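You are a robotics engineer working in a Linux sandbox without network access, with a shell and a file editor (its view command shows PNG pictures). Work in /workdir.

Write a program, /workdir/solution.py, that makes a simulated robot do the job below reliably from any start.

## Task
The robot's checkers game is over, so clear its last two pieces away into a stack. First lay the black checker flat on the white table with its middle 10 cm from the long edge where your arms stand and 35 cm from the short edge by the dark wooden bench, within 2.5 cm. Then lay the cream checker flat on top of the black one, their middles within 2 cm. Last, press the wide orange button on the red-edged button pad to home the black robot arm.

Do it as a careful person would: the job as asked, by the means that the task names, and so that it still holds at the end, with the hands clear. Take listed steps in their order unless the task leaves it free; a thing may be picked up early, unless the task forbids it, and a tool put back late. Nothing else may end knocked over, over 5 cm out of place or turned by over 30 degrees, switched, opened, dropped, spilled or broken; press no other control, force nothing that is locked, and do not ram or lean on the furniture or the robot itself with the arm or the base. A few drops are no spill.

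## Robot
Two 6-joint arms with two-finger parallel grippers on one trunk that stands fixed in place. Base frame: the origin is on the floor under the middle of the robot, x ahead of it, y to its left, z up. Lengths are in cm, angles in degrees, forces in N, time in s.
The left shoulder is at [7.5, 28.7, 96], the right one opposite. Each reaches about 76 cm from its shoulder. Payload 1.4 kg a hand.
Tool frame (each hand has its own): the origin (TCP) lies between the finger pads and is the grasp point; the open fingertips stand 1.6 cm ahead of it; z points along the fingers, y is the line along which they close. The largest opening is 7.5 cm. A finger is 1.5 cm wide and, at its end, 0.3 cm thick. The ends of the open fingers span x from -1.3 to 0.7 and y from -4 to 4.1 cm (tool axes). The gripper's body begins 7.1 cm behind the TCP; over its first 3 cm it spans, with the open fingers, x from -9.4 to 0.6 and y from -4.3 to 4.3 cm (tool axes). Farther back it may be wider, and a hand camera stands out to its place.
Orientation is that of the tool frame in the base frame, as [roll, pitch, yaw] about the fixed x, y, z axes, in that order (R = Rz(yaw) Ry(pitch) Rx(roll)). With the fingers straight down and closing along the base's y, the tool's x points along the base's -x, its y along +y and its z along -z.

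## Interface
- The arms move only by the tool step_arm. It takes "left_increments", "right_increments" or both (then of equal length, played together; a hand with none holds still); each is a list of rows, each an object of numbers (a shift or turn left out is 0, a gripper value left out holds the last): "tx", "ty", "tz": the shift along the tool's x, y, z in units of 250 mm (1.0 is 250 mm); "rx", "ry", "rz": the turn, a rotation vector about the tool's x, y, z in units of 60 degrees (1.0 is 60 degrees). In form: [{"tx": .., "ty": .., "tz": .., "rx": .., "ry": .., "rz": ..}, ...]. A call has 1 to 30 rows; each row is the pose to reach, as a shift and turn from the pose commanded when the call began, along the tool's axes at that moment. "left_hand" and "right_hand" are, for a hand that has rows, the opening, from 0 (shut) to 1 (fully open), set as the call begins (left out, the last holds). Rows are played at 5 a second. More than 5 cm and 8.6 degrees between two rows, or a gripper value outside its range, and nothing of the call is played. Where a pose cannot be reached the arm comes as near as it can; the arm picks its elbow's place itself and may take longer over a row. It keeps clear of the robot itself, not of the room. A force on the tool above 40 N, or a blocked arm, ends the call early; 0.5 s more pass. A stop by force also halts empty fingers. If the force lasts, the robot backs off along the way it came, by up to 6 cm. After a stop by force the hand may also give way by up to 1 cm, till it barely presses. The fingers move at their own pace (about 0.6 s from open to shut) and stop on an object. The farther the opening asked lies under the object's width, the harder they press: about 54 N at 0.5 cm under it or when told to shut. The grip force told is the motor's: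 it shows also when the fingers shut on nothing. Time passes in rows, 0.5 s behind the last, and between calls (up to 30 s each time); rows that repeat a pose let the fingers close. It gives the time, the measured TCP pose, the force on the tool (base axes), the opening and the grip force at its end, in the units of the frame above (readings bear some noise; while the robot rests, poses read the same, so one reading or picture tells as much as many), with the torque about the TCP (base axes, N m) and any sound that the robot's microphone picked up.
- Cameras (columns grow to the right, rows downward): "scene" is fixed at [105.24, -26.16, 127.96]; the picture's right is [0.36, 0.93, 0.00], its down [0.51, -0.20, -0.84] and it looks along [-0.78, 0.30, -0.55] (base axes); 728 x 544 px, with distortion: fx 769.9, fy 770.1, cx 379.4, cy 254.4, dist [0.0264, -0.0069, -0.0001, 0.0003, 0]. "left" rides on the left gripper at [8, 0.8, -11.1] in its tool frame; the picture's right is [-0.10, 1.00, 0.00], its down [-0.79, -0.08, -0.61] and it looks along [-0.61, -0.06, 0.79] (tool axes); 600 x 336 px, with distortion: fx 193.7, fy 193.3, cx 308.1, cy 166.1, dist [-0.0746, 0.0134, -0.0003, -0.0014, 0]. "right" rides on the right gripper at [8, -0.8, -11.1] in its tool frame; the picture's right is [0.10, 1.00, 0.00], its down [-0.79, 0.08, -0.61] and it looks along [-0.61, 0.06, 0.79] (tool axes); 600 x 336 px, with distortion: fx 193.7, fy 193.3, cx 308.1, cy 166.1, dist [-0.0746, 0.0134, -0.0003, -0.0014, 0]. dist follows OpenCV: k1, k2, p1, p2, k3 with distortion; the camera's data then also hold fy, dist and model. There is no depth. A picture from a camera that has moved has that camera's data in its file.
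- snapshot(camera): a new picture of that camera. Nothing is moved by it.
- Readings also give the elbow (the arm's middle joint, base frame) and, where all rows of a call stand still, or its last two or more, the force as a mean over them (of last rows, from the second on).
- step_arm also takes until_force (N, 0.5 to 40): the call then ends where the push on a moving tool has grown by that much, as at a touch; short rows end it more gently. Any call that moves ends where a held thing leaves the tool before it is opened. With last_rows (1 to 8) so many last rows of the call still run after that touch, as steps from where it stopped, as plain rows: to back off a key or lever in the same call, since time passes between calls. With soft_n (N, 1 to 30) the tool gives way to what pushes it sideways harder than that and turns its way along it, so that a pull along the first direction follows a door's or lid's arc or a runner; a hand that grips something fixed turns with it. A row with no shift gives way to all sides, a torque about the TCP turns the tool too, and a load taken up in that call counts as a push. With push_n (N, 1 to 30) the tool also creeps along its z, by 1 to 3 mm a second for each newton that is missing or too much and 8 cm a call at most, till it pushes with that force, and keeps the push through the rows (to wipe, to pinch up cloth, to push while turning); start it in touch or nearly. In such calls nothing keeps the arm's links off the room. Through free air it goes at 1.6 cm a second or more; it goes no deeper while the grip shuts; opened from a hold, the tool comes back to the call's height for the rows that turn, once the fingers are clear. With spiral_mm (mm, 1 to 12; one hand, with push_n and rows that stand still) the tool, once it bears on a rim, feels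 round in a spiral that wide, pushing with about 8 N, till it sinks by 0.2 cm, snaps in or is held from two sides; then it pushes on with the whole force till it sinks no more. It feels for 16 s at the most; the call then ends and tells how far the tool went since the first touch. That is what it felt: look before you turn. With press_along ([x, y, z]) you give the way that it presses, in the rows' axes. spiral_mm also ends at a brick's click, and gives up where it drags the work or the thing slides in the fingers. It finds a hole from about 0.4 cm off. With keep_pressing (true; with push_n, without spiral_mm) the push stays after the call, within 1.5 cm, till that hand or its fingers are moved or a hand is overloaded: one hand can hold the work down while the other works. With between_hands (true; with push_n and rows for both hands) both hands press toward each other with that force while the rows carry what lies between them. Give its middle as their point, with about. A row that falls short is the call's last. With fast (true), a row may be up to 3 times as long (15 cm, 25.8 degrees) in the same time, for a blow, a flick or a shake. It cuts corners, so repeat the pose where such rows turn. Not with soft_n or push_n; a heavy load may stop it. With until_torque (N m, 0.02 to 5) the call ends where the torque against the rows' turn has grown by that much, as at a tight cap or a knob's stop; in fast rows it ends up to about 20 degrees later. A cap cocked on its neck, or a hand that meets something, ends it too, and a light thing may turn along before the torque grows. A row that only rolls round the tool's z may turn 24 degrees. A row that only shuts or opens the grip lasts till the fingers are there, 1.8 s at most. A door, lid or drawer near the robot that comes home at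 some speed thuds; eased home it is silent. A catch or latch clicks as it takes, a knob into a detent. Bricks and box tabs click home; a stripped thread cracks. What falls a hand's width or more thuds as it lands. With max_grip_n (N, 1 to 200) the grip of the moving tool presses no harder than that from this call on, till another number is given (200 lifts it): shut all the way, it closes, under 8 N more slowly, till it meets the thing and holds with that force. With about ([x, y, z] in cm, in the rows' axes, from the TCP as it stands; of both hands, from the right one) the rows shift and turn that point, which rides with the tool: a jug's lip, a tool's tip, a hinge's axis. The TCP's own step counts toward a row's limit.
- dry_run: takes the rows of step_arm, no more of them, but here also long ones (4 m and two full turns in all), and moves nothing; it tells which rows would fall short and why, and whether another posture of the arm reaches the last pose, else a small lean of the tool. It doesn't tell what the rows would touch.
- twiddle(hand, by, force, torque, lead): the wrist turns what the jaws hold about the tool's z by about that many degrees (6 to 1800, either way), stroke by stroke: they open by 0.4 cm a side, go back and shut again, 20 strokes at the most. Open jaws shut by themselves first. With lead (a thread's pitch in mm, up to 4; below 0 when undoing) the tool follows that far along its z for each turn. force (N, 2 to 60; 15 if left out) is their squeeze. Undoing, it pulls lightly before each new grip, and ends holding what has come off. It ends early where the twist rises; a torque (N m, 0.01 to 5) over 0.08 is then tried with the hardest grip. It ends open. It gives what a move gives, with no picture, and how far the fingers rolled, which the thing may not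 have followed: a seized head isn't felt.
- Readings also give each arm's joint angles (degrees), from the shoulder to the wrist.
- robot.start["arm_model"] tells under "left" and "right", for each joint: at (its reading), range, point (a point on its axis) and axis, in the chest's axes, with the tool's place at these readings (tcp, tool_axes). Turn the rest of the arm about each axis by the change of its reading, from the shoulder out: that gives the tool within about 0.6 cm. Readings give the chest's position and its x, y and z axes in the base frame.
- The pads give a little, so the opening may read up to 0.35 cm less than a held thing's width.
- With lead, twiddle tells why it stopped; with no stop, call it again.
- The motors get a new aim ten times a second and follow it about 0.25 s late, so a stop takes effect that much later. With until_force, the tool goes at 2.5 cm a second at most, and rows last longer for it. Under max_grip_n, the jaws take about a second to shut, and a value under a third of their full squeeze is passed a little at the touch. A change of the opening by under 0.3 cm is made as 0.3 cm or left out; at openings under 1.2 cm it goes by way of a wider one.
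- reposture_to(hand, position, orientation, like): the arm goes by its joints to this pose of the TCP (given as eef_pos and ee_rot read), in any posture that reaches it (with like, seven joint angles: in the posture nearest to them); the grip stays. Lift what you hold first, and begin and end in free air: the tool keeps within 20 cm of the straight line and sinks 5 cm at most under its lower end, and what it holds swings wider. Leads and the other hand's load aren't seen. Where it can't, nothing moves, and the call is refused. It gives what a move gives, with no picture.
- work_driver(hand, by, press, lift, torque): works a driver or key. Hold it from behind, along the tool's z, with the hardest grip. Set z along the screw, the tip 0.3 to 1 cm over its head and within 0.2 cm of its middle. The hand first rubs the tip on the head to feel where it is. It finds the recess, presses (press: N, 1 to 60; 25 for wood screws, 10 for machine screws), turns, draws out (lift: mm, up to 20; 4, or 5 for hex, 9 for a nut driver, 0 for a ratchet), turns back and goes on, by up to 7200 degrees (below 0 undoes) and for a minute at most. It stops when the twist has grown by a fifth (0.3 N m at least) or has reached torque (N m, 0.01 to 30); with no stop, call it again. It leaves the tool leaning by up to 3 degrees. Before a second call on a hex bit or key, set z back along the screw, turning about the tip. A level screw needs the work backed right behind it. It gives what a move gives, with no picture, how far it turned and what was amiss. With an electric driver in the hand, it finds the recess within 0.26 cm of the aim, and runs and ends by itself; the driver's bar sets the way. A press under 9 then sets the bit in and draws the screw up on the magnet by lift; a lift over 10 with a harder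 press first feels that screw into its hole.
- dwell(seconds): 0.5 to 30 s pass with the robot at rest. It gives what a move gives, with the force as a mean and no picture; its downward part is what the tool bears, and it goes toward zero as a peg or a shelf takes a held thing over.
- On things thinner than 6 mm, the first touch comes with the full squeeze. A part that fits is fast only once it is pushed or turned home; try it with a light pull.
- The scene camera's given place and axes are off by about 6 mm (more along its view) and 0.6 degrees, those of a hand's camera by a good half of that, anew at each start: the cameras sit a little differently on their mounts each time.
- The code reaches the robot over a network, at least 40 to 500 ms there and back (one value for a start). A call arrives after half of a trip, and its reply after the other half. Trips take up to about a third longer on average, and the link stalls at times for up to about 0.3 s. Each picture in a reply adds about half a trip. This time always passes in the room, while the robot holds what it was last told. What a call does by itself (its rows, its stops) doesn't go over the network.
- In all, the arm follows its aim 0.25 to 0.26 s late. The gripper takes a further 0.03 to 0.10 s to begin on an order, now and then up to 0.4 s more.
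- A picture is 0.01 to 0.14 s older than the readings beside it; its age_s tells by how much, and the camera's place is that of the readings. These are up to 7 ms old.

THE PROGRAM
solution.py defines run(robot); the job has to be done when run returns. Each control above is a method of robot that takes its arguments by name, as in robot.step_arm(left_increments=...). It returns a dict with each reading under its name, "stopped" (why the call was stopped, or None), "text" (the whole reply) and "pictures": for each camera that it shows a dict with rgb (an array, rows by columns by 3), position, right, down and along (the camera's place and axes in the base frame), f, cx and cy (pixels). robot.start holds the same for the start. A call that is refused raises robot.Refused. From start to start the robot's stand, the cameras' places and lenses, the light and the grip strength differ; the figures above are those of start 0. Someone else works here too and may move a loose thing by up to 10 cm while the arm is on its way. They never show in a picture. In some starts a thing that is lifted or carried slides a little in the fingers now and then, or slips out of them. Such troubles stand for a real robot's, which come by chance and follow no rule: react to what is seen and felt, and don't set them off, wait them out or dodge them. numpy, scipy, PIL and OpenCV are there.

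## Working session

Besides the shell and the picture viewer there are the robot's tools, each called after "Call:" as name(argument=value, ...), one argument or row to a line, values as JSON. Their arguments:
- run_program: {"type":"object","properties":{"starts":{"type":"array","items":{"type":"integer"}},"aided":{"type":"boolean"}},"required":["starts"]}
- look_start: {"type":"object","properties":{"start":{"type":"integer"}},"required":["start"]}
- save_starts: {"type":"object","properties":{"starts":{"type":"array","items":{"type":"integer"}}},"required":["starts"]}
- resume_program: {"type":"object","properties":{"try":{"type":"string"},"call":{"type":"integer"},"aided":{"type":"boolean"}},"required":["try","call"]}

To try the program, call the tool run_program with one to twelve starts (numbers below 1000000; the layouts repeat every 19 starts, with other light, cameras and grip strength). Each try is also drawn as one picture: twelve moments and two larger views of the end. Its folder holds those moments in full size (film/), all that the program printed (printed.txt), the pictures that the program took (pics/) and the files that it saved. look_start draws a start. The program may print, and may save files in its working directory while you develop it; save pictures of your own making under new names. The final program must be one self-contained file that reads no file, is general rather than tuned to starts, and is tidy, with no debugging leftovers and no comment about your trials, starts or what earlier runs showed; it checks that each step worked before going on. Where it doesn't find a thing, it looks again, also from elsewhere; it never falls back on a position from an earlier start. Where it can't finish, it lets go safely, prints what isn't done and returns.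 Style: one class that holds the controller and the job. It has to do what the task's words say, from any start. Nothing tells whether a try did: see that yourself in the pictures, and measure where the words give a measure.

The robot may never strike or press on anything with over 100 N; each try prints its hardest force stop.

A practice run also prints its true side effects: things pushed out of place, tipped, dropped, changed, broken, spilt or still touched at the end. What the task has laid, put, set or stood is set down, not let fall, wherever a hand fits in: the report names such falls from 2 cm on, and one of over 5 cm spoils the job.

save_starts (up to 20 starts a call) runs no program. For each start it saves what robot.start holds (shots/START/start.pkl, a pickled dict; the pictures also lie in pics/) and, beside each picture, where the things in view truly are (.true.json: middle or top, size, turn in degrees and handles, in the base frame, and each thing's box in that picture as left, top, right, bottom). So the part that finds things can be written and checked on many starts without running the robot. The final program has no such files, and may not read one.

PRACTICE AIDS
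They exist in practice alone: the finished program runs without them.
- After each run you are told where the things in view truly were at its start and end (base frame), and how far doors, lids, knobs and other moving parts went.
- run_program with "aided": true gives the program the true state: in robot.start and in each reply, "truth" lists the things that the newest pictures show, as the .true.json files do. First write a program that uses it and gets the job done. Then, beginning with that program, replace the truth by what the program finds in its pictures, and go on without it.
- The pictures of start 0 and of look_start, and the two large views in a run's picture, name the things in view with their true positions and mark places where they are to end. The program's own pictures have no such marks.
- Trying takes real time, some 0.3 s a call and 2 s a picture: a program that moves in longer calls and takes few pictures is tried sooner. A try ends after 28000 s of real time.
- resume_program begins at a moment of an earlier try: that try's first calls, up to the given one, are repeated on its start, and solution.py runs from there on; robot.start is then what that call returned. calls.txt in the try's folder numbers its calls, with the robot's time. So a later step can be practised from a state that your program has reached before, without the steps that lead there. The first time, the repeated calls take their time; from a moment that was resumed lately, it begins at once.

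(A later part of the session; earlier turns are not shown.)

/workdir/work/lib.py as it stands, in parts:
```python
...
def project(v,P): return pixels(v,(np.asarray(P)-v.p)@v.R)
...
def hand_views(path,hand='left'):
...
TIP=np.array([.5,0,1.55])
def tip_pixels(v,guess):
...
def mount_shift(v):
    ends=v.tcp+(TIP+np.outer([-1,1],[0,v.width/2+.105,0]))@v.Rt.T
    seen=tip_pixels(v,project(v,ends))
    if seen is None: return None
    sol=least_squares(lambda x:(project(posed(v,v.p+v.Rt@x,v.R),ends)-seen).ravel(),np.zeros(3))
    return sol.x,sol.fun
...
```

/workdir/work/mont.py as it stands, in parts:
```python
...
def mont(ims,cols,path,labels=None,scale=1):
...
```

```bash
cd /workdir; cut -c1-200 runs/008_start3/out.txt; echo ------; head -40 runs/008_start0/out.txt | cut -c1-200; echo -----; head -30 runs/008_start7/out.txt | cut -c1-200
```

```text
   truth left [([55.1, 8.2, 76.1], 0), ([52.3, 13.7, 76.1], 0)] [('button', [60.5, -20.0, 75.3], -90.0), ('checke', [55.7, 4.0, 75.0], 0.0)]
   truth left [([55.1, 8.2, 76.1], 0), ([52.3, 13.7, 76.1], 0)] [('button', [60.5, -20.0, 75.3], -90.0), ('checke', [55.7, 4.0, 75.0], 0.0)]
   look (293, 301) [-0.59  0.03  0.58] [ 2.65 -0.34 -2.27]
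PICK black [55.1  8.2 76.1] 20
   truth left [([55.1, 8.2, 76.1], 0), ([52.3, 13.7, 76.1], 0)] [('checke', [55.7, 4.0, 75.0], 0.0), ('button', [60.5, -20.0, 75.3], -90.0)]
   look (279, 285) [-0.24  0.26  0.26] [ 2.38 -1.34 -2.01]
 near [0.15 0.22 1.51]
   truth left [([55.1, 8.2, 76.1], 0), ([52.3, 13.7, 76.1], 0)] [('checke', [55.7, 4.0, 75.0], 0.0), ('button', [60.5, -20.0, 75.3], -90.0)]
   look (223, 236) [-0.22  0.26  0.23] [ 2.35 -1.32 -2.06]
  down 0.55 [-0.03  0.15  0.54] [-7.1, 3.6, -0.3]
  down 0.15 [-0.02  0.14  0.15] [-3.0, 1.6, 1.9]
  down 0 [0.04 0.11 0.12] [-0.8, 0.7, 1.3]
  down 0 [0.05 0.13 0.09] [-2.5, 1.5, 2.4]
   truth left [([55.1, 8.2, 76.1], 0), ([52.3, 13.7, 76.1], 0)] [('checke', [55.7, 4.0, 75.0], 0.0), ('button', [60.5, -20.0, 75.3], -90.0)]
   look (176, 189) [-0.29  0.18  0.19] [ 2.28 -1.26 -2.26]
 LANDED [0.02 0.09 0.18]
 closed 2.0 16.5 [0.07 0.24 0.21]
   truth left [([54.7, 8.4, 76.9], 1), ([52.2, 13.7, 76.1], 0)] [('checke', [55.7, 4.0, 75.0], 0.0), ('button', [60.5, -20.0, 75.3], -90.0)]
   look (181, 196) [-0.23  0.27  0.16] [ 2.29 -1.18 -2.38]
 lifted 2.0 [-0.41  0.07  1.02] [-0.29  0.05  0.2 ]
LAY black [55.   25.   74.28]
   truth left [([54.7, 24.9, 75.7], 1), ([52.2, 13.7, 76.1], 0)] [('checke', [55.7, 4.0, 75.0], 0.0), ('button', [60.5, -20.0, 75.3], -90.0)]
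   look (266, 279) [-0.4   0.01  0.35] [ 2.49 -0.56 -2.52]
 carried 2.0 [-0.36 -0.24  1.55] [-0.33  0.12  0.32]
  down 0.55 [-0.27 -0.13  0.41] [-3.3, -0.3, 1.3]
  down 0.15 [-0.21 -0.1   0.08] [-3.4, -0.8, 0.9]
   truth left [([54.9, 25.0, 74.3], 0), ([52.2, 13.7, 76.1], 0)] [('checke', [55.7, 4.0, 75.0], 0.0), ('button', [60.5, -20.0, 75.3], -90.0)]
   look (237, 247) [-0.42  0.08  0.33] [ 2.46 -0.53 -2.49]
 SET [-0.23 -0.08  0.09]
 opened [-0.24 -0.12  0.11]
   truth left [([54.9, 25.0, 74.3], 0), ([52.2, 13.7, 76.1], 0)] [('checke', [55.7, 4.0, 75.0], 0.0), ('button', [60.5, -20.0, 75.3], -90.0)]
   look (296, 309) [-0.39  0.01  0.34] [ 2.51 -0.57 -2.47]
   truth scene [([54.9, 25.0, 74.3], 0), ([52.2, 13.7, 76.1], 0)] [('checke', [55.7, 4.0, 75.0], 0.0), ('button', [60.5, -20.0, 75.3], -90.0)]
PICK cream [52.2 13.7 76.1] 15
   truth left [([54.9, 25.0, 74.3], 0), ([52.2, 13.7, 76.1], 0)] [('checke', [55.7, 4.0, 75.0], 0.0), ('button', [60.5, -20.0, 75.3], -90.0)]
   look (212, 222) [-0.16  0.23  0.33] [ 2.26 -1.18 -2.32]
 near [0.1  0.15 1.53]
   truth left [([54.9, 25.0, 74.3], 0), ([52.2, 13.7, 76.1], 0)] [('checke', [55.7, 4.0, 75.0], 0.0), ('button', [60.5, -20.0, 75.3], -90.0)]
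   look (125, 136) [-0.21  0.26  0.3 ] [ 2.22 -1.15 -2.37]
  down 0.55 [-0.01  0.15  0.55] [-3.4, 0.7, 0.9]
  down 0.15 [-0.03  0.15  0.33] [-4.6, 2.4, 1.6]
  down 0 [-0.02  0.16  0.33] [-1.2, 0.6, 3.1]
  down 0 [-0.03  0.16  0.33] [1.7, -0.4, 3.0]
  down 0 [-0.03  0.15  0.32] [1.6, -0.1, 3.8]
   truth left [([54.9, 25.0, 74.3], 0), ([52.2, 13.7, 76.1], 0)] [('checke', [55.7, 4.0, 75.0], 0.0), ('button', [60.5, -20.0, 75.3], -90.0)]
   look (98, 110) [-0.21  0.26  0.3 ] [ 2.22 -1.15 -2.37]
 LANDED [-0.02  0.25  0.39]
 closed 2.0 16.2 [-0.02  0.24  0.4 ]
   truth left [([54.9, 25.0, 74.3], 0), ([52.2, 13.7, 77.1], 0)] [('checke', [55.7, 3.9, 75.0], 0.0), ('button', [60.5, -20.0, 75.3], -90.0)]
   look (109, 119) [-0.15  0.31  0.21] [ 2.22 -1.1  -2.55]
 lifted 2.0 [-0.01  0.12  1.32] [-0.4   0.12  0.31]
LAY cream [54.9  25.   74.86]
   truth left [([54.9, 25.0, 74.3], 0), ([54.5, 24.8, 76.3], 1)] [('checke', [55.7, 3.9, 75.0], 0.0), ('button', [60.5, -20.0, 75.3], -90.0)]
   look (265, 273) [-0.31  0.06  0.39] [ 2.25 -0.58 -2.89]
 carried 2.0 [-0.32 -0.3   1.53] [-0.35  0.17  0.49]
  down 0.55 [-0.07 -0.1   0.56] [-3.9, 0.0, 1.5]
  down 0.15 [-0.07 -0.09  0.27] [-1.4, -0.5, 1.4]
  down 0 [-0.05 -0.09  0.11] [-1.8, -0.5, 1.7]
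  down 0 [ 0.03 -0.04  0.08] [-1.2, -0.7, 1.6]
   truth left [([54.9, 25.0, 74.3], 0), ([54.9, 25.0, 74.9], 0)] [('checke', [55.7, 3.9, 75.0], 0.0), ('button', [60.5, -20.0, 75.3], -90.0)]
   look (250, 255) [-0.32  0.11  0.33] [ 2.26 -0.53 -2.82]
 SET [ 0.01 -0.03  0.06]
 opened [-0.01 -0.04  0.06]
   truth left [([54.9, 25.0, 74.3], 0), ([54.9, 25.0, 74.8], 0)] [('checke', [55.7, 3.9, 75.0], 0.0), ('button', [60.5, -20.0, 75.3], -90.0)]
   look (284, 292) [-0.31  0.11  0.4 ] [ 2.34 -0.55 -2.77]
   truth scene [([54.9, 25.0, 74.3], 0), ([54.9, 25.0, 74.8], 0)] [('checke', [55.7, 3.9, 75.0], 0.0), ('button', [60.5, -20.0, 75.3], -90.0)]
   truth scene [([54.9, 25.0, 74.3], 0), ([54.9, 25.0, 74.8], 0)] [('button', [60.5, -20.0, 75.3], -90.0), ('checke', [55.7, 3.9, 75.0], 0.0)]
BUTTON [ 52.5 -16.5  77.1] 9
   truth right [([54.9, 25.0, 74.3], 0), ([54.9, 25.0, 74.8], 0)] [('button', [60.5, -20.0, 75.3], -90.0), ('checke', [55.7, 3.9, 75.0], 0.0)]
   look (303, 307) [ 0.21 -0.14 -0.5 ] [ 0.32  2.15 -1.7 ]
   truth right [([54.9, 25.0, 74.3], 0), ([54.9, 25.0, 74.8], 0)] [('button', [60.5, -20.0, 75.3], -90.0), ('checke', [55.7, 3.9, 75.0], 0.0)]
   look (184, 187) [ 0.13 -0.12 -0.24] [ 0.07  2.24 -2.01]
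   truth right [([54.9, 25.0, 74.3], 0), ([54.9, 25.0, 74.8], 0)] [('button', [60.5, -20.0, 75.3], -90.0), ('checke', [55.7, 3.9, 75.0], 0.0)]
   look (172, 176) [ 0.06 -0.27 -0.07] [ 0.01  2.36 -2.09]
  down 0.55 [-0.17  0.02  0.48] [-4.8, -1.4, 1.3]
  down 0.15 [ 0.02 -0.06  0.25] [-1.4, 0.1, 1.5]
  down 0 [0.09 0.03 0.16] [-2.5, -1.0, 1.8]
  down 0 [-0.   -0.03 -0.03] [-1.4, -0.2, 1.5]
 press 0.3 [ 0.    0.02 -0.14] [-6.7, -1.9, 1.5] [] []
   truth right [([54.9, 25.0, 74.3], 0), ([54.9, 25.0, 74.8], 0)] [('button', [60.5, -20.0, 75.3], -90.0), ('checke', [55.7, 3.9, 75.0], 0.0)]
[0.08]
 press 0.6 [ 0.01  0.01 -0.24] [-4.2, -1.2, 2.6] ['heard: click'] []
   truth right [([54.9, 25.0, 74.3], 0), ([54.9, 25.0, 74.8], 0)] [('button', [60.5, -20.0, 75.3], -90.0), ('checke', [55.7, 3.9, 75.0], 0.0)]
[0.16]
 press 1.0 [ 0.    0.02 -0.36] [-5.4, -2.1, 3.7] [] []
   truth right [([54.9, 25.0, 74.3], 0), ([54.9, 25.0, 74.8], 0)] [('button', [60.5, -20.0, 75.3], -90.0), ('checke', [55.7, 3.9, 75.0], 0.0)]
[0.25]
 press 1.4 [ 0.01  0.03 -0.4 ] [-7.2, -2.5, 4.0] [] []
   truth right [([54.9, 25.0, 74.3], 0), ([54.9, 25.0, 74.8], 0)] [('button', [60.5, -20.0, 75.3], -90.0), ('checke', [55.7, 3.9, 75.0], 0.0)]
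[0.25]
["right joints allow a turn about the tool's z of: [120.0, -120.0]", 'chest position: [0.0, 0.01, 96.01]', 'chest axes: [[1.0, 0.0, 0.0], [0.0, 1.0, 0.0], [0.0, 0.0, 1.0]]']
   truth scene [([54.9, 25.0, 74.3], 0), ([54.9, 25.0, 74.8], 0)] [('button', [60.5, -20.0, 75.3], -90.0), ('checke', [55.7, 3.9, 75.0], 0.0)]
------
   truth left [([60.1, -1.8, 76.1], 0), ([57.3, 3.7, 76.1], 0)] [('checke', [60.7, -6.0, 75.0], 0.0), ('button', [65.5, -30.0, 75.3], -90.0)]
   truth left [([60.1, -1.8, 76.1], 0), ([57.3, 3.7, 76.1], 0)] [('checke', [60.7, -6.0, 75.0], 0.0), ('button', [65.5, -30.0, 75.3], -90.0)]
   look (291, 300) [-1.96 -0.47  1.51] [ 0.39 -2.   -0.83]
PICK black [60.1 -1.8 76.1] 40
   truth left [([60.1, -1.8, 76.1], 0), ([57.3, 3.7, 76.1], 0)] [('checke', [60.7, -6.0, 75.0], 0.0), ('button', [65.5, -30.0, 75.3], -90.0)]
   look (57, 367) [-1.96 -0.47  1.51] [ 0.39 -2.   -0.83]
 near [0.03 0.05 1.78]
   truth left [([60.1, -1.8, 76.1], 0), ([57.3, 3.7, 76.1], 0)] [('checke', [60.7, -6.0, 75.0], 0.0), ('button', [65.5, -30.0, 75.3], -90.0)]
   look (74, 302) [-1.96 -0.47  1.51] [ 0.39 -2.   -0.83]
  down 0.55 [0.24 0.05 1.12] [-9.7, 6.4, 3.7]
  down 0.15 [0.5  0.11 1.19] [-2.5, 1.9, 3.2]
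  down 0 [0.56 0.08 1.13] [-3.9, 1.6, 2.8]
  down 0 [0.74 0.09 1.11] [-6.2, 4.2, 4.1]
  down 0 [0.75 0.06 1.11] [-5.4, 3.9, 3.0]
   truth left [([60.2, -1.8, 76.1], 0), ([57.4, 3.6, 76.1], 0)] [('checke', [60.8, -6.1, 75.0], 0.0), ('button', [65.5, -30.0, 75.3], -90.0)]
   look (67, 293) [-1.96 -0.47  1.51] [ 0.39 -2.   -0.83]
 LANDED [0.81 0.07 1.21]
 closed 1.3 0.1 [0.81 0.12 1.28]
   truth left [([60.2, -1.8, 76.1], 0), ([57.4, 3.7, 76.1], 0)] [('checke', [60.8, -6.0, 75.0], 0.0), ('button', [65.5, -30.0, 75.3], -90.0)]
   look (68, 286) [-1.96 -0.47  1.51] [ 0.39 -2.   -0.83]
 lifted 0.0 [-0.06  0.05  1.26] [-0.24 -0.    1.2 ]
PICK black [60.2 -1.8 76.1] 40
   truth left [([59.0, -2.6, 76.1], 0), ([56.7, 2.8, 76.1], 0)] [('checke', [60.3, -6.8, 75.0], 1.0), ('button', [65.5, -30.0, 75.3], -90.0)]
   look (58, 361) [-1.96 -0.47  1.51] [ 0.39 -2.   -0.83]
PICK black [59.  -2.6 76.1] 39
   truth left [([59.0, -2.6, 76.1], 0), ([56.7, 2.8, 76.1], 0)] [('checke', [60.3, -6.8, 75.0], 1.0), ('button', [65.5, -30.0, 75.3], -90.0)]
   look (58, 347) [-1.96 -0.47  1.51] [ 0.39 -2.   -0.83]
 near [-0.08  0.01  1.75]
   truth left [([59.0, -2.6, 76.1], 0), ([56.7, 2.7, 76.1], 0)] [('checke', [60.4, -6.9, 75.0], 1.0), ('button', [65.5, -30.0, 75.3], -90.0)]
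   look (65, 292) [-1.96 -0.47  1.51] [ 0.39 -2.   -0.83]
  down 0.55 [0.2  0.04 1.16] [-6.1, 2.1, 2.2]
  down 0.15 [0.41 0.03 1.13] [-2.2, 1.0, 3.3]
  down 0 [0.54 0.12 1.12] [-5.9, 3.5, 3.4]
  down 0 [0.82 0.1  1.11] [-9.4, 5.1, 4.3]
  down 0 [0.87 0.04 1.1 ] [-6.3, 4.0, 3.2]
   truth left [([59.2, -2.5, 76.1], 0), ([56.8, 2.7, 76.1], 0)] [('checke', [60.5, -6.9, 75.0], 1.0), ('button', [65.5, -30.0, 75.3], -90.0)]
   look (62, 282) [-1.96 -0.47  1.51] [ 0.39 -2.   -0.83]
 LANDED [0.96 0.16 1.21]
 closed 1.32 0.0 [1.09 0.22 1.25]
   truth left [([59.1, -2.5, 76.1], 0), ([56.8, 2.7, 76.1], 0)] [('checke', [60.4, -6.9, 75.0], 1.0), ('button', [65.5, -30.0, 75.3], -90.0)]
-----
   truth left [([50.1, -1.8, 76.1], 0), ([47.3, 3.7, 76.1], 0)] [('checke', [50.7, -6.0, 75.0], 0.0), ('button', [55.5, -30.0, 75.3], -90.0)]
   truth left [([50.1, -1.8, 76.1], 0), ([47.3, 3.7, 76.1], 0)] [('checke', [50.7, -6.0, 75.0], 0.0), ('button', [55.5, -30.0, 75.3], -90.0)]
   look (266, 275) [-2.32 -0.51  1.42] [-0.23 -2.46 -0.62]
PICK black [50.1 -1.8 76.1] 22
   truth left [([50.1, -1.8, 76.1], 0), ([47.3, 3.7, 76.1], 0)] [('checke', [50.7, -6.0, 75.0], 0.0), ('button', [55.5, -30.0, 75.3], -90.0)]
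   look (105, 286) [-1.96 -0.21  1.21] [-0.62 -1.83 -0.57]
 near [-0.09  0.03  1.44]
   truth left [([50.1, -1.8, 76.1], 0), ([47.3, 3.7, 76.1], 0)] [('checke', [50.7, -6.0, 75.0], 0.0), ('button', [55.5, -30.0, 75.3], -90.0)]
   look (107, 251) [-2.    0.57  1.15] [-0.52 -1.74 -0.33]
  down 0.55 [-0.03  0.23  0.85] [-1.8, 0.8, 1.5]
  down 0.15 [0.03 0.22 0.8 ] [-1.4, 2.5, 2.9]
  down 0 [0.03 0.19 0.8 ] [-0.8, 0.9, 3.0]
  down 0 [0.03 0.19 0.8 ] [2.5, -0.6, 5.6]
  down 0 [0.04 0.19 0.79] [-5.1, 4.5, 4.5]
   truth left [([50.1, -1.8, 76.1], 0), ([47.3, 3.7, 76.1], 0)] [('checke', [50.7, -6.0, 75.0], 0.0), ('button', [55.5, -30.0, 75.3], -90.0)]
   look (196, 244) [-1.99  0.82  1.07] [-0.67 -2.   -0.62]
 LANDED [-0.09  0.43  0.76]
 closed 0.0 34.7 [-0.07  0.38  0.76]
   truth left [([50.1, -1.8, 76.1], 0), ([47.3, 3.7, 76.1], 0)] [('checke', [50.7, -6.0, 75.0], 0.0), ('button', [55.5, -30.0, 75.3], -90.0)]
   look (197, 235) [-2.    0.79  1.1 ] [-0.73 -2.   -0.57]
 lifted 0.0 [0.   0.03 1.77] [-0.3   0.03  1.75]
PICK black [50.1 -1.8 76.1] 22
   truth left [([50.1, -1.8, 76.1], 0), ([47.3, 3.7, 76.1], 0)] [('checke', [50.7, -6.0, 75.0], 0.0), ('button', [55.5, -30.0, 75.3], -90.0)]
   look (255, 287) [-1.97  0.71  1.02] [-0.67 -1.95 -0.52]
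 near [-0.1   0.01  1.5 ]
   truth left [([50.1, -1.8, 76.1], 0), ([47.3, 3.7, 76.1], 0)] [('checke', [50.7, -6.0, 75.0], 0.0), ('button', [55.5, -30.0, 75.3], -90.0)]
   look (200, 248) [-2.05  0.74  1.07] [-0.68 -2.01 -0.64]
  down 0.55 [-0.13 -0.05  0.77] [-4.7, 4.6, 1.6]
  down 0.15 [-0.08 -0.04  0.75] [-6.0, 4.8, 2.5]
  down 0 [-0.08 -0.01  0.73] [-6.2, 4.4, 2.9]
```

```bash
cd /workdir/work; cat > t7.py <<'E'
import sys; from board import *
from mont import mont
np.set_printoptions(precision=2,suppress=True)
ims=[];labs=[]
for s in (0,2,3,4,6,7):
    v=next(hand_views(f'../runs/008_start{s}/log.pkl'))
    print(s,v.tag)
    for v in hand_views(f'../runs/008_start{s}/log.pkl'):
        if v.tag=='survey': break
    ends=v.tcp+(TIP+np.outer([-1,1],[0,v.width/2+.105,0]))@v.Rt.T
    g=project(v,ends); print(s,v.width,g.ravel(),tip_pixels(v,g),mount_shift(v))
    im=v.rgb.copy()
    for p in g: cv2.circle(im,tuple(np.round(p).astype(int)),1,(255,0,0),-1)
    ims.append(im); labs.append(str(s))
mont(ims,2,'z.png',labs,1.3)
E
python t7.py; cat mont.py
```

```text
0 start
0 7.5 [257.48 146.6  358.64 138.2 ] [[242.1  142.75]
 [363.6  138.88]] (array([-1.36,  0.21,  2.05]), array([ 0.29,  3.2 , -0.24, -3.09]))
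2 start
2 7.5 [257.6  147.18 358.33 138.73] [[242.19 136.5 ]
 [357.85 140.12]] (array([-1.23,  0.42,  1.39]), array([ 0.63,  6.87, -0.53, -6.63]))
3 start
3 7.5 [258.36 147.32 359.2  139.05] [[251.62 146.5 ]
 [353.62 137.12]] (array([-0.23,  0.45,  0.12]), array([-0.04, -0.45,  0.03,  0.44]))
4 start
4 7.49 [258.31 147.64 359.1  139.17] None None
6 start
6 7.49 [257.11 147.11 357.83 138.74] None None
7 start
7 7.5 [257.24 147.45 358.09 138.98] [[241.15 133.88]
 [366.41 137.12]] (array([-1.83,  0.07,  2.13]), array([ 0.67,  7.12, -0.54, -6.87]))
import sys, pickle, numpy as np
from PIL import Image, ImageDraw
def mont(ims,cols,path,labels=None,scale=1):
    ims=[Image.fromarray(np.asarray(i)) for i in ims]
    if scale!=1: ims=[i.resize((int(i.width*scale),int(i.height*scale)),Image.BICUBIC) for i in ims]
    w=max(i.width for i in ims); h=max(i.height for i in ims)
    W=Image.new('RGB',(w*cols,h*((len(ims)+cols-1)//cols)))
    for k,i in enumerate(ims):
        if labels: ImageDraw.Draw(i).text((4,4),str(labels[k]),fill='yellow')
        W.paste(i,((k%cols)*w,(k//cols)*h))
    W.save(path)
```

View /workdir/work/z.png

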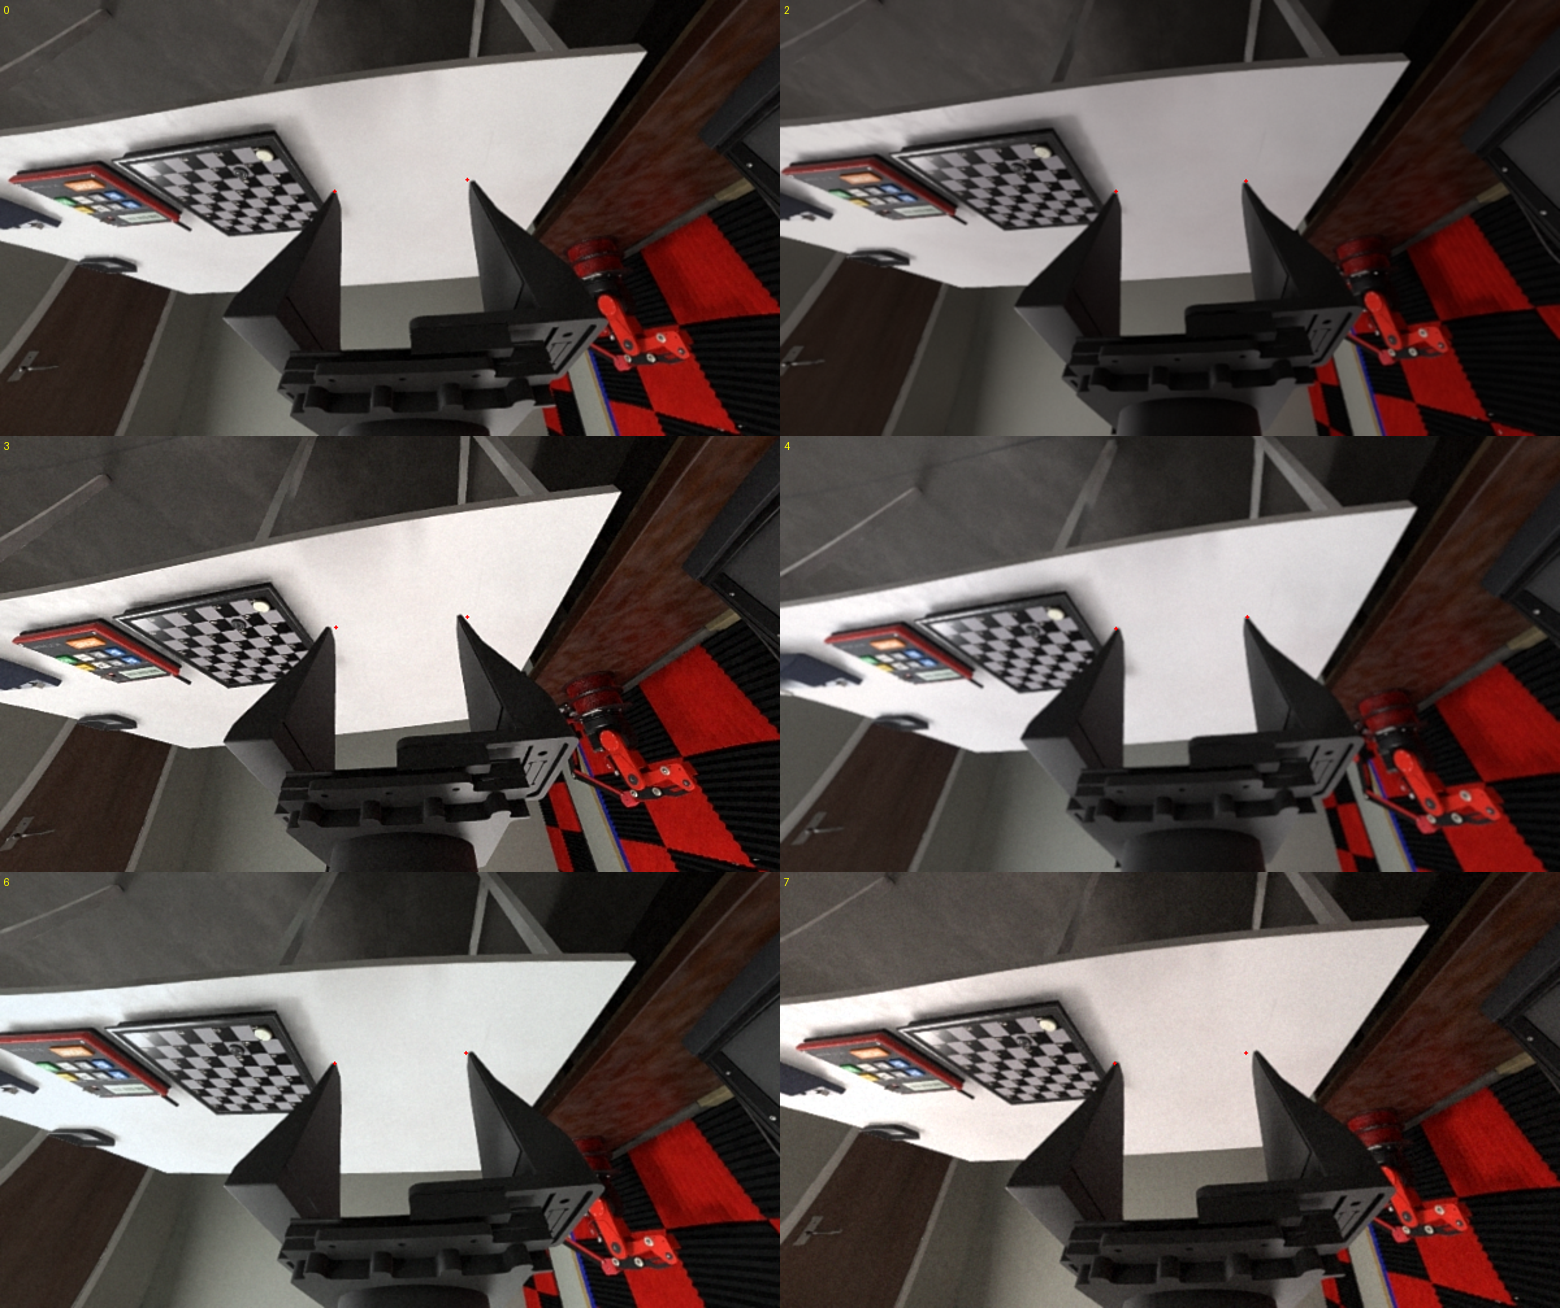

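```bash
cd /workdir/work; cat > t8.py <<'E'
import sys,glob; from board import *
from mont import mont
ims=[];labs=[]
for h in('left','right'):
  for v in hand_views(f'../runs/008_start3/log.pkl',h):
    ims.append(v.rgb); labs.append(h+' '+v.tag)
print(labs)
sel=[2,3,4,5,6,7,8,12,14,15,17,18,19,20,21]
mont([ims[i] for i in sel],3,'z.png',[labs[i] for i in sel],1)
E
python t8.py; ls ../runs/008_start3/pics | head -50
```

```text
['left start', 'left survey', 'left survey', 'left hover', 'left near', 'left landed', 'left lifted', 'left carried', 'left set', 'left clear', 'left hover', 'left near', 'left landed', 'left lifted', 'left carried', 'left set', 'left clear', 'right start', 'right rsurvey', 'right rhover', 'right rnear', 'right press', 'right press', 'right press', 'right press']
000_left.json
000_left.png
000_right.json
000_right.png
000_scene.json
000_scene.png
002_left.json
002_left.png
003_left.json
003_left.png
006_left.json
006_left.png
008_left.json
008_left.png
015_left.json
015_left.png
019_left.json
019_left.png
022_left.json
022_left.png
026_left.json
026_left.png
030_left.json
030_left.png
031_scene.json
031_scene.png
033_left.json
033_left.png
035_left.json
035_left.png
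044_left.json
044_left.png
047_left.json
047_left.png
050_left.json
050_left.png
057_left.json
057_left.png
061_left.json
061_left.png
062_scene.json
062_scene.png
064_scene.json
064_scene.png
066_right.json
066_right.png
068_right.json
068_right.png
071_right.json
071_right.png
```

View /workdir/work/z.png

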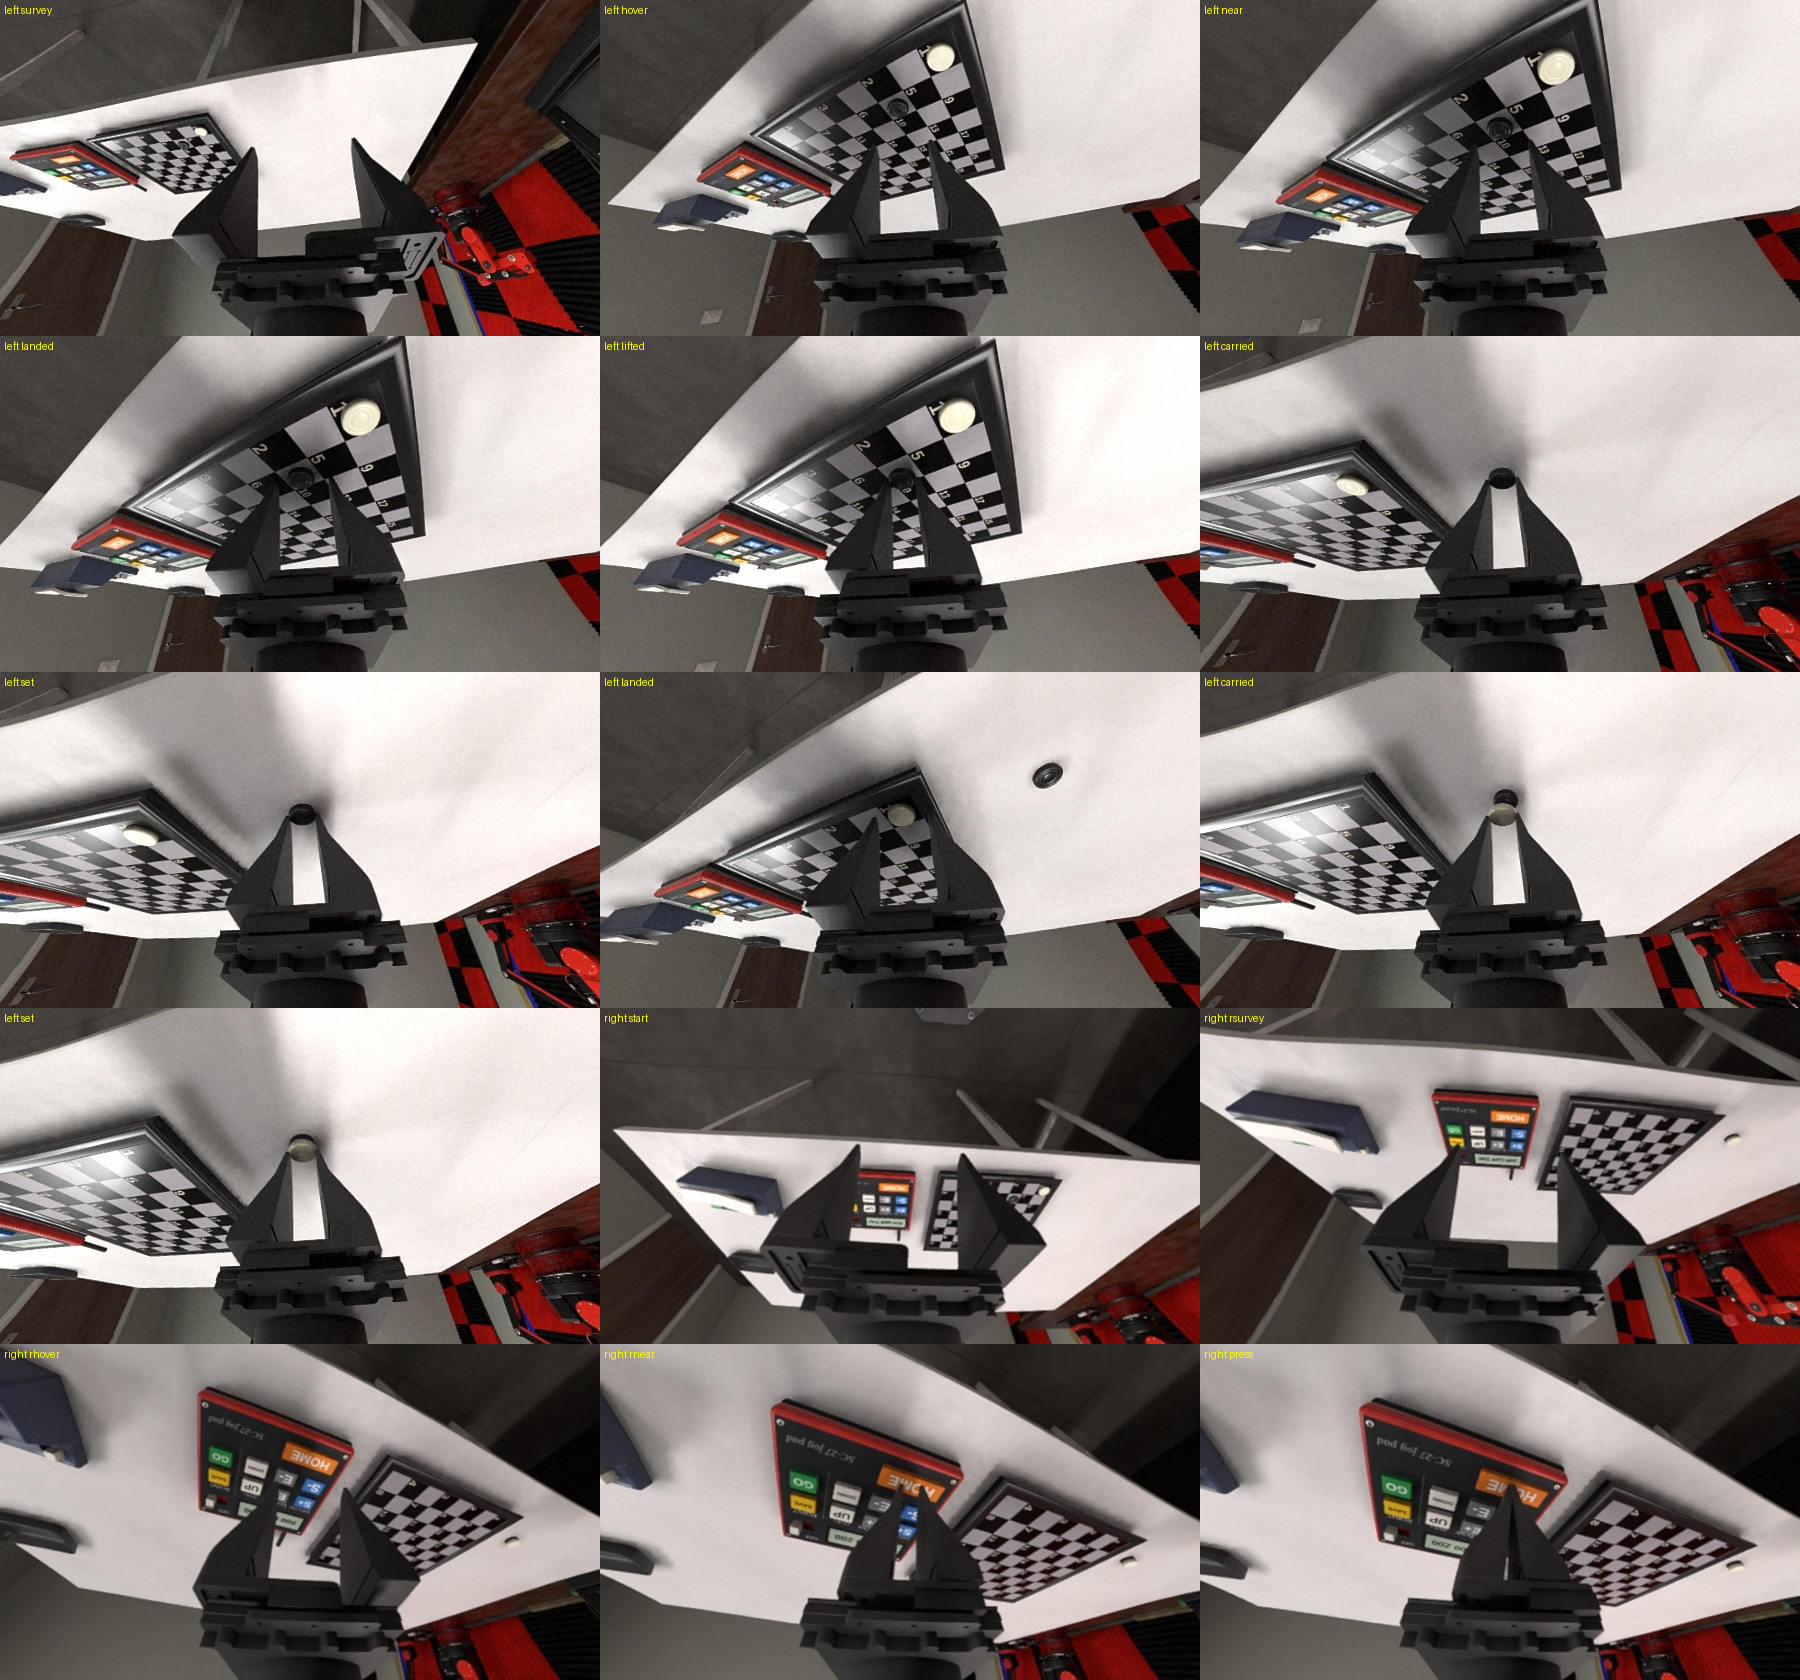

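```bash
cd /workdir/work; ls ../runs/008_start3 ../runs/008_start3/film; cat ../runs/008_start3/calls.txt | tail -5; python -c "
from mont import mont
from PIL import Image
import glob
fs=sorted(glob.glob('../runs/008_start3/pics/*scene.png'))
mont([Image.open(f).convert('RGB') for f in (fs[0],fs[1],fs[-2],fs[-1])],2,'z.png',None,1)
"; python -c "
import pickle
L=pickle.load(open('../runs/008_start3/log.pkl','rb'))
for t in L[0][1]['truth']: print(t)
print([ (k,v) for k,v in L[-4][1].items() if k not in('pictures','truth')][:3])
"
```

```text
../runs/008_start3:
calls.txt
film
film.png
log.pkl
out.txt
pics
printed.txt
solution.py

../runs/008_start3/film:
00_0s.png
01_13s.png
02_19s.png
03_32s.png
04_42s.png
05_48s.png
06_61s.png
07_67s.png
08_70s.png
09_83s.png
10_88s.png
11_94s.png
70 88.3 s snapshot
71 90.0 s step_arm
72 90.3 s snapshot
73 92.9 s step_arm
74 93.2 s snapshot
{'name': 'checker', 'centre': [55.1, 8.2, 76.1], 'size': [2.1, 2.1, 0.6], 'yaw': 0.0, 'tilt': 0, 'foot_top_z': [75.8, 76.3]}
{'name': 'white table', 'top': [85.3, -4.0, 74.0], 'size': [78.6, 126.0], 'yaw': 0.0}
{'name': 'checker', 'centre': [52.3, 13.7, 76.1], 'size': [2.1, 2.1, 0.6], 'yaw': 0.0, 'tilt': 0, 'foot_top_z': [75.8, 76.3]}
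{'name': 'home button', 'centre': [52.5, -16.5, 76.8], 'handles': [[52.5, -16.5, 77.1]], 'moves': 'slides', 'axis': [0.0, 0.0, -1.0], 'now': -0.0, 'shut_open': [0.0, 0.2]}
{'name': 'shoulder minus button', 'centre': [55.6, -14.9, 76.8], 'handles': [[55.6, -14.9, 77.1]], 'moves': 'slides', 'axis': [0.0, 0.0, -1.0], 'now': -0.0, 'shut_open': [0.0, 0.2]}
{'name': 'elbow minus button', 'centre': [55.6, -18.1, 76.8], 'handles': [[55.6, -18.1, 77.1]], 'moves': 'slides', 'axis': [0.0, 0.0, -1.0], 'now': -0.0, 'shut_open': [0.0, 0.2]}
{'name': 'down button', 'centre': [55.6, -21.3, 76.8], 'handles': [[55.6, -21.3, 77.1]], 'moves': 'slides', 'axis': [0.0, 0.0, -1.0], 'now': -0.0, 'shut_open': [0.0, 0.2]}
{'name': 'go button', 'centre': [55.6, -24.9, 76.8], 'handles': [[55.6, -24.9, 77.1]], 'moves': 'slides', 'axis': [0.0, 0.0, -1.0], 'now': -0.0, 'shut_open': [0.0, 0.2]}
{'name': 'shoulder plus button', 'centre': [58.3, -14.9, 76.8], 'handles': [[58.3, -14.9, 77.1]], 'moves': 'slides', 'axis': [0.0, 0.0, -1.0], 'now': -0.0, 'shut_open': [0.0, 0.2]}
{'name': 'elbow plus button', 'centre': [58.3, -18.1, 76.8], 'handles': [[58.3, -18.1, 77.1]], 'moves': 'slides', 'axis': [0.0, 0.0, -1.0], 'now': -0.0, 'shut_open': [0.0, 0.2]}
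{'name': 'up button', 'centre': [58.3, -21.3, 76.8], 'handles': [[58.3, -21.3, 77.1]], 'moves': 'slides', 'axis': [0.0, 0.0, -1.0], 'now': -0.0, 'shut_open': [0.0, 0.2]}
{'name': 'button pad', 'centre': [60.5, -20.0, 75.3], 'size': [15.0, 20.5, 2.6], 'yaw': -90.0, 'tilt': 0, 'foot_top_z': [74.0, 76.6]}
{'name': 'save button', 'centre': [58.3, -24.9, 76.8], 'handles': [[58.3, -24.9, 77.1]], 'moves': 'slides', 'axis': [0.0, 0.0, -1.0], 'now': -0.0, 'shut_open': [0.0, 0.2]}
{'name': 'checkers board', 'centre': [55.7, 4.0, 75.0], 'size': [12.4, 25.0, 2.0], 'yaw': 0.0, 'tilt': 0, 'foot_top_z': [74.0, 76.0]}
{'name': 'button pad power switch', 'centre': [62.3, -25.6, 77.0], 'handles': [[62.3, -25.6, 77.2]], 'moves': 'slides', 'axis': [0.0, -1.0, 0.0], 'now': 1.2, 'shut_open': [0.0, 1.2]}
{'name': 'checkers board folding half', 'centre': [68.4, 4.0, 75.4], 'moves': 'turns', 'axis': [0.0, 1.0, 0.0], 'pivot': [62.0, 4.0, 74.0], 'now': 0.0, 'shut_open': [180.0, 0.0]}
[('stopped', None), ('text', "time: 90.0\nleft_eef_pos: [40.28, 27.89, 93.22]\nleft_ee_rot: [-177.5, 14.5, -176.9]\nleft_force: [3.6, -0.6, 1.1]\nleft_ft_torque: [0.0, -0.02, -0.02]\nleft_grip_width: 3.6\nleft_gripper_force: 0.1\nleft_joint angles: [2.3, 12.4, 0.0, 101.0, 52.0, 88.9, 5.3]\nleft_elbow: [13.58, 29.7, 121.78]\nright_eef_pos: [52.32, -16.23, 78.65]\nright_ee_rot: [-179.2, 10.3, -161.4]\nright_force: [-7.2, -2.5, 4.0]\nright_ft_torque: [0.03, 0.0, 0.02]\nright_grip_width: 0.0\nright_gripper_force: 0.1\nright_joint angles: [16.9, 57.2, 0.0, 63.2, 49.3, 90.5, -1.7]\nright_elbow: [29.11, -23.01, 110.32]\nright joints allow a turn about the tool's z of: [120.0, -120.0]\nchest position: [-0.01, 0.01, 96.01]\nchest axes: [[1.0, 0.0, 0.0001], [0.0, 1.0, 0.0], [-0.0001, 0.0, 1.0]]"), ('time', 90.0)]
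```

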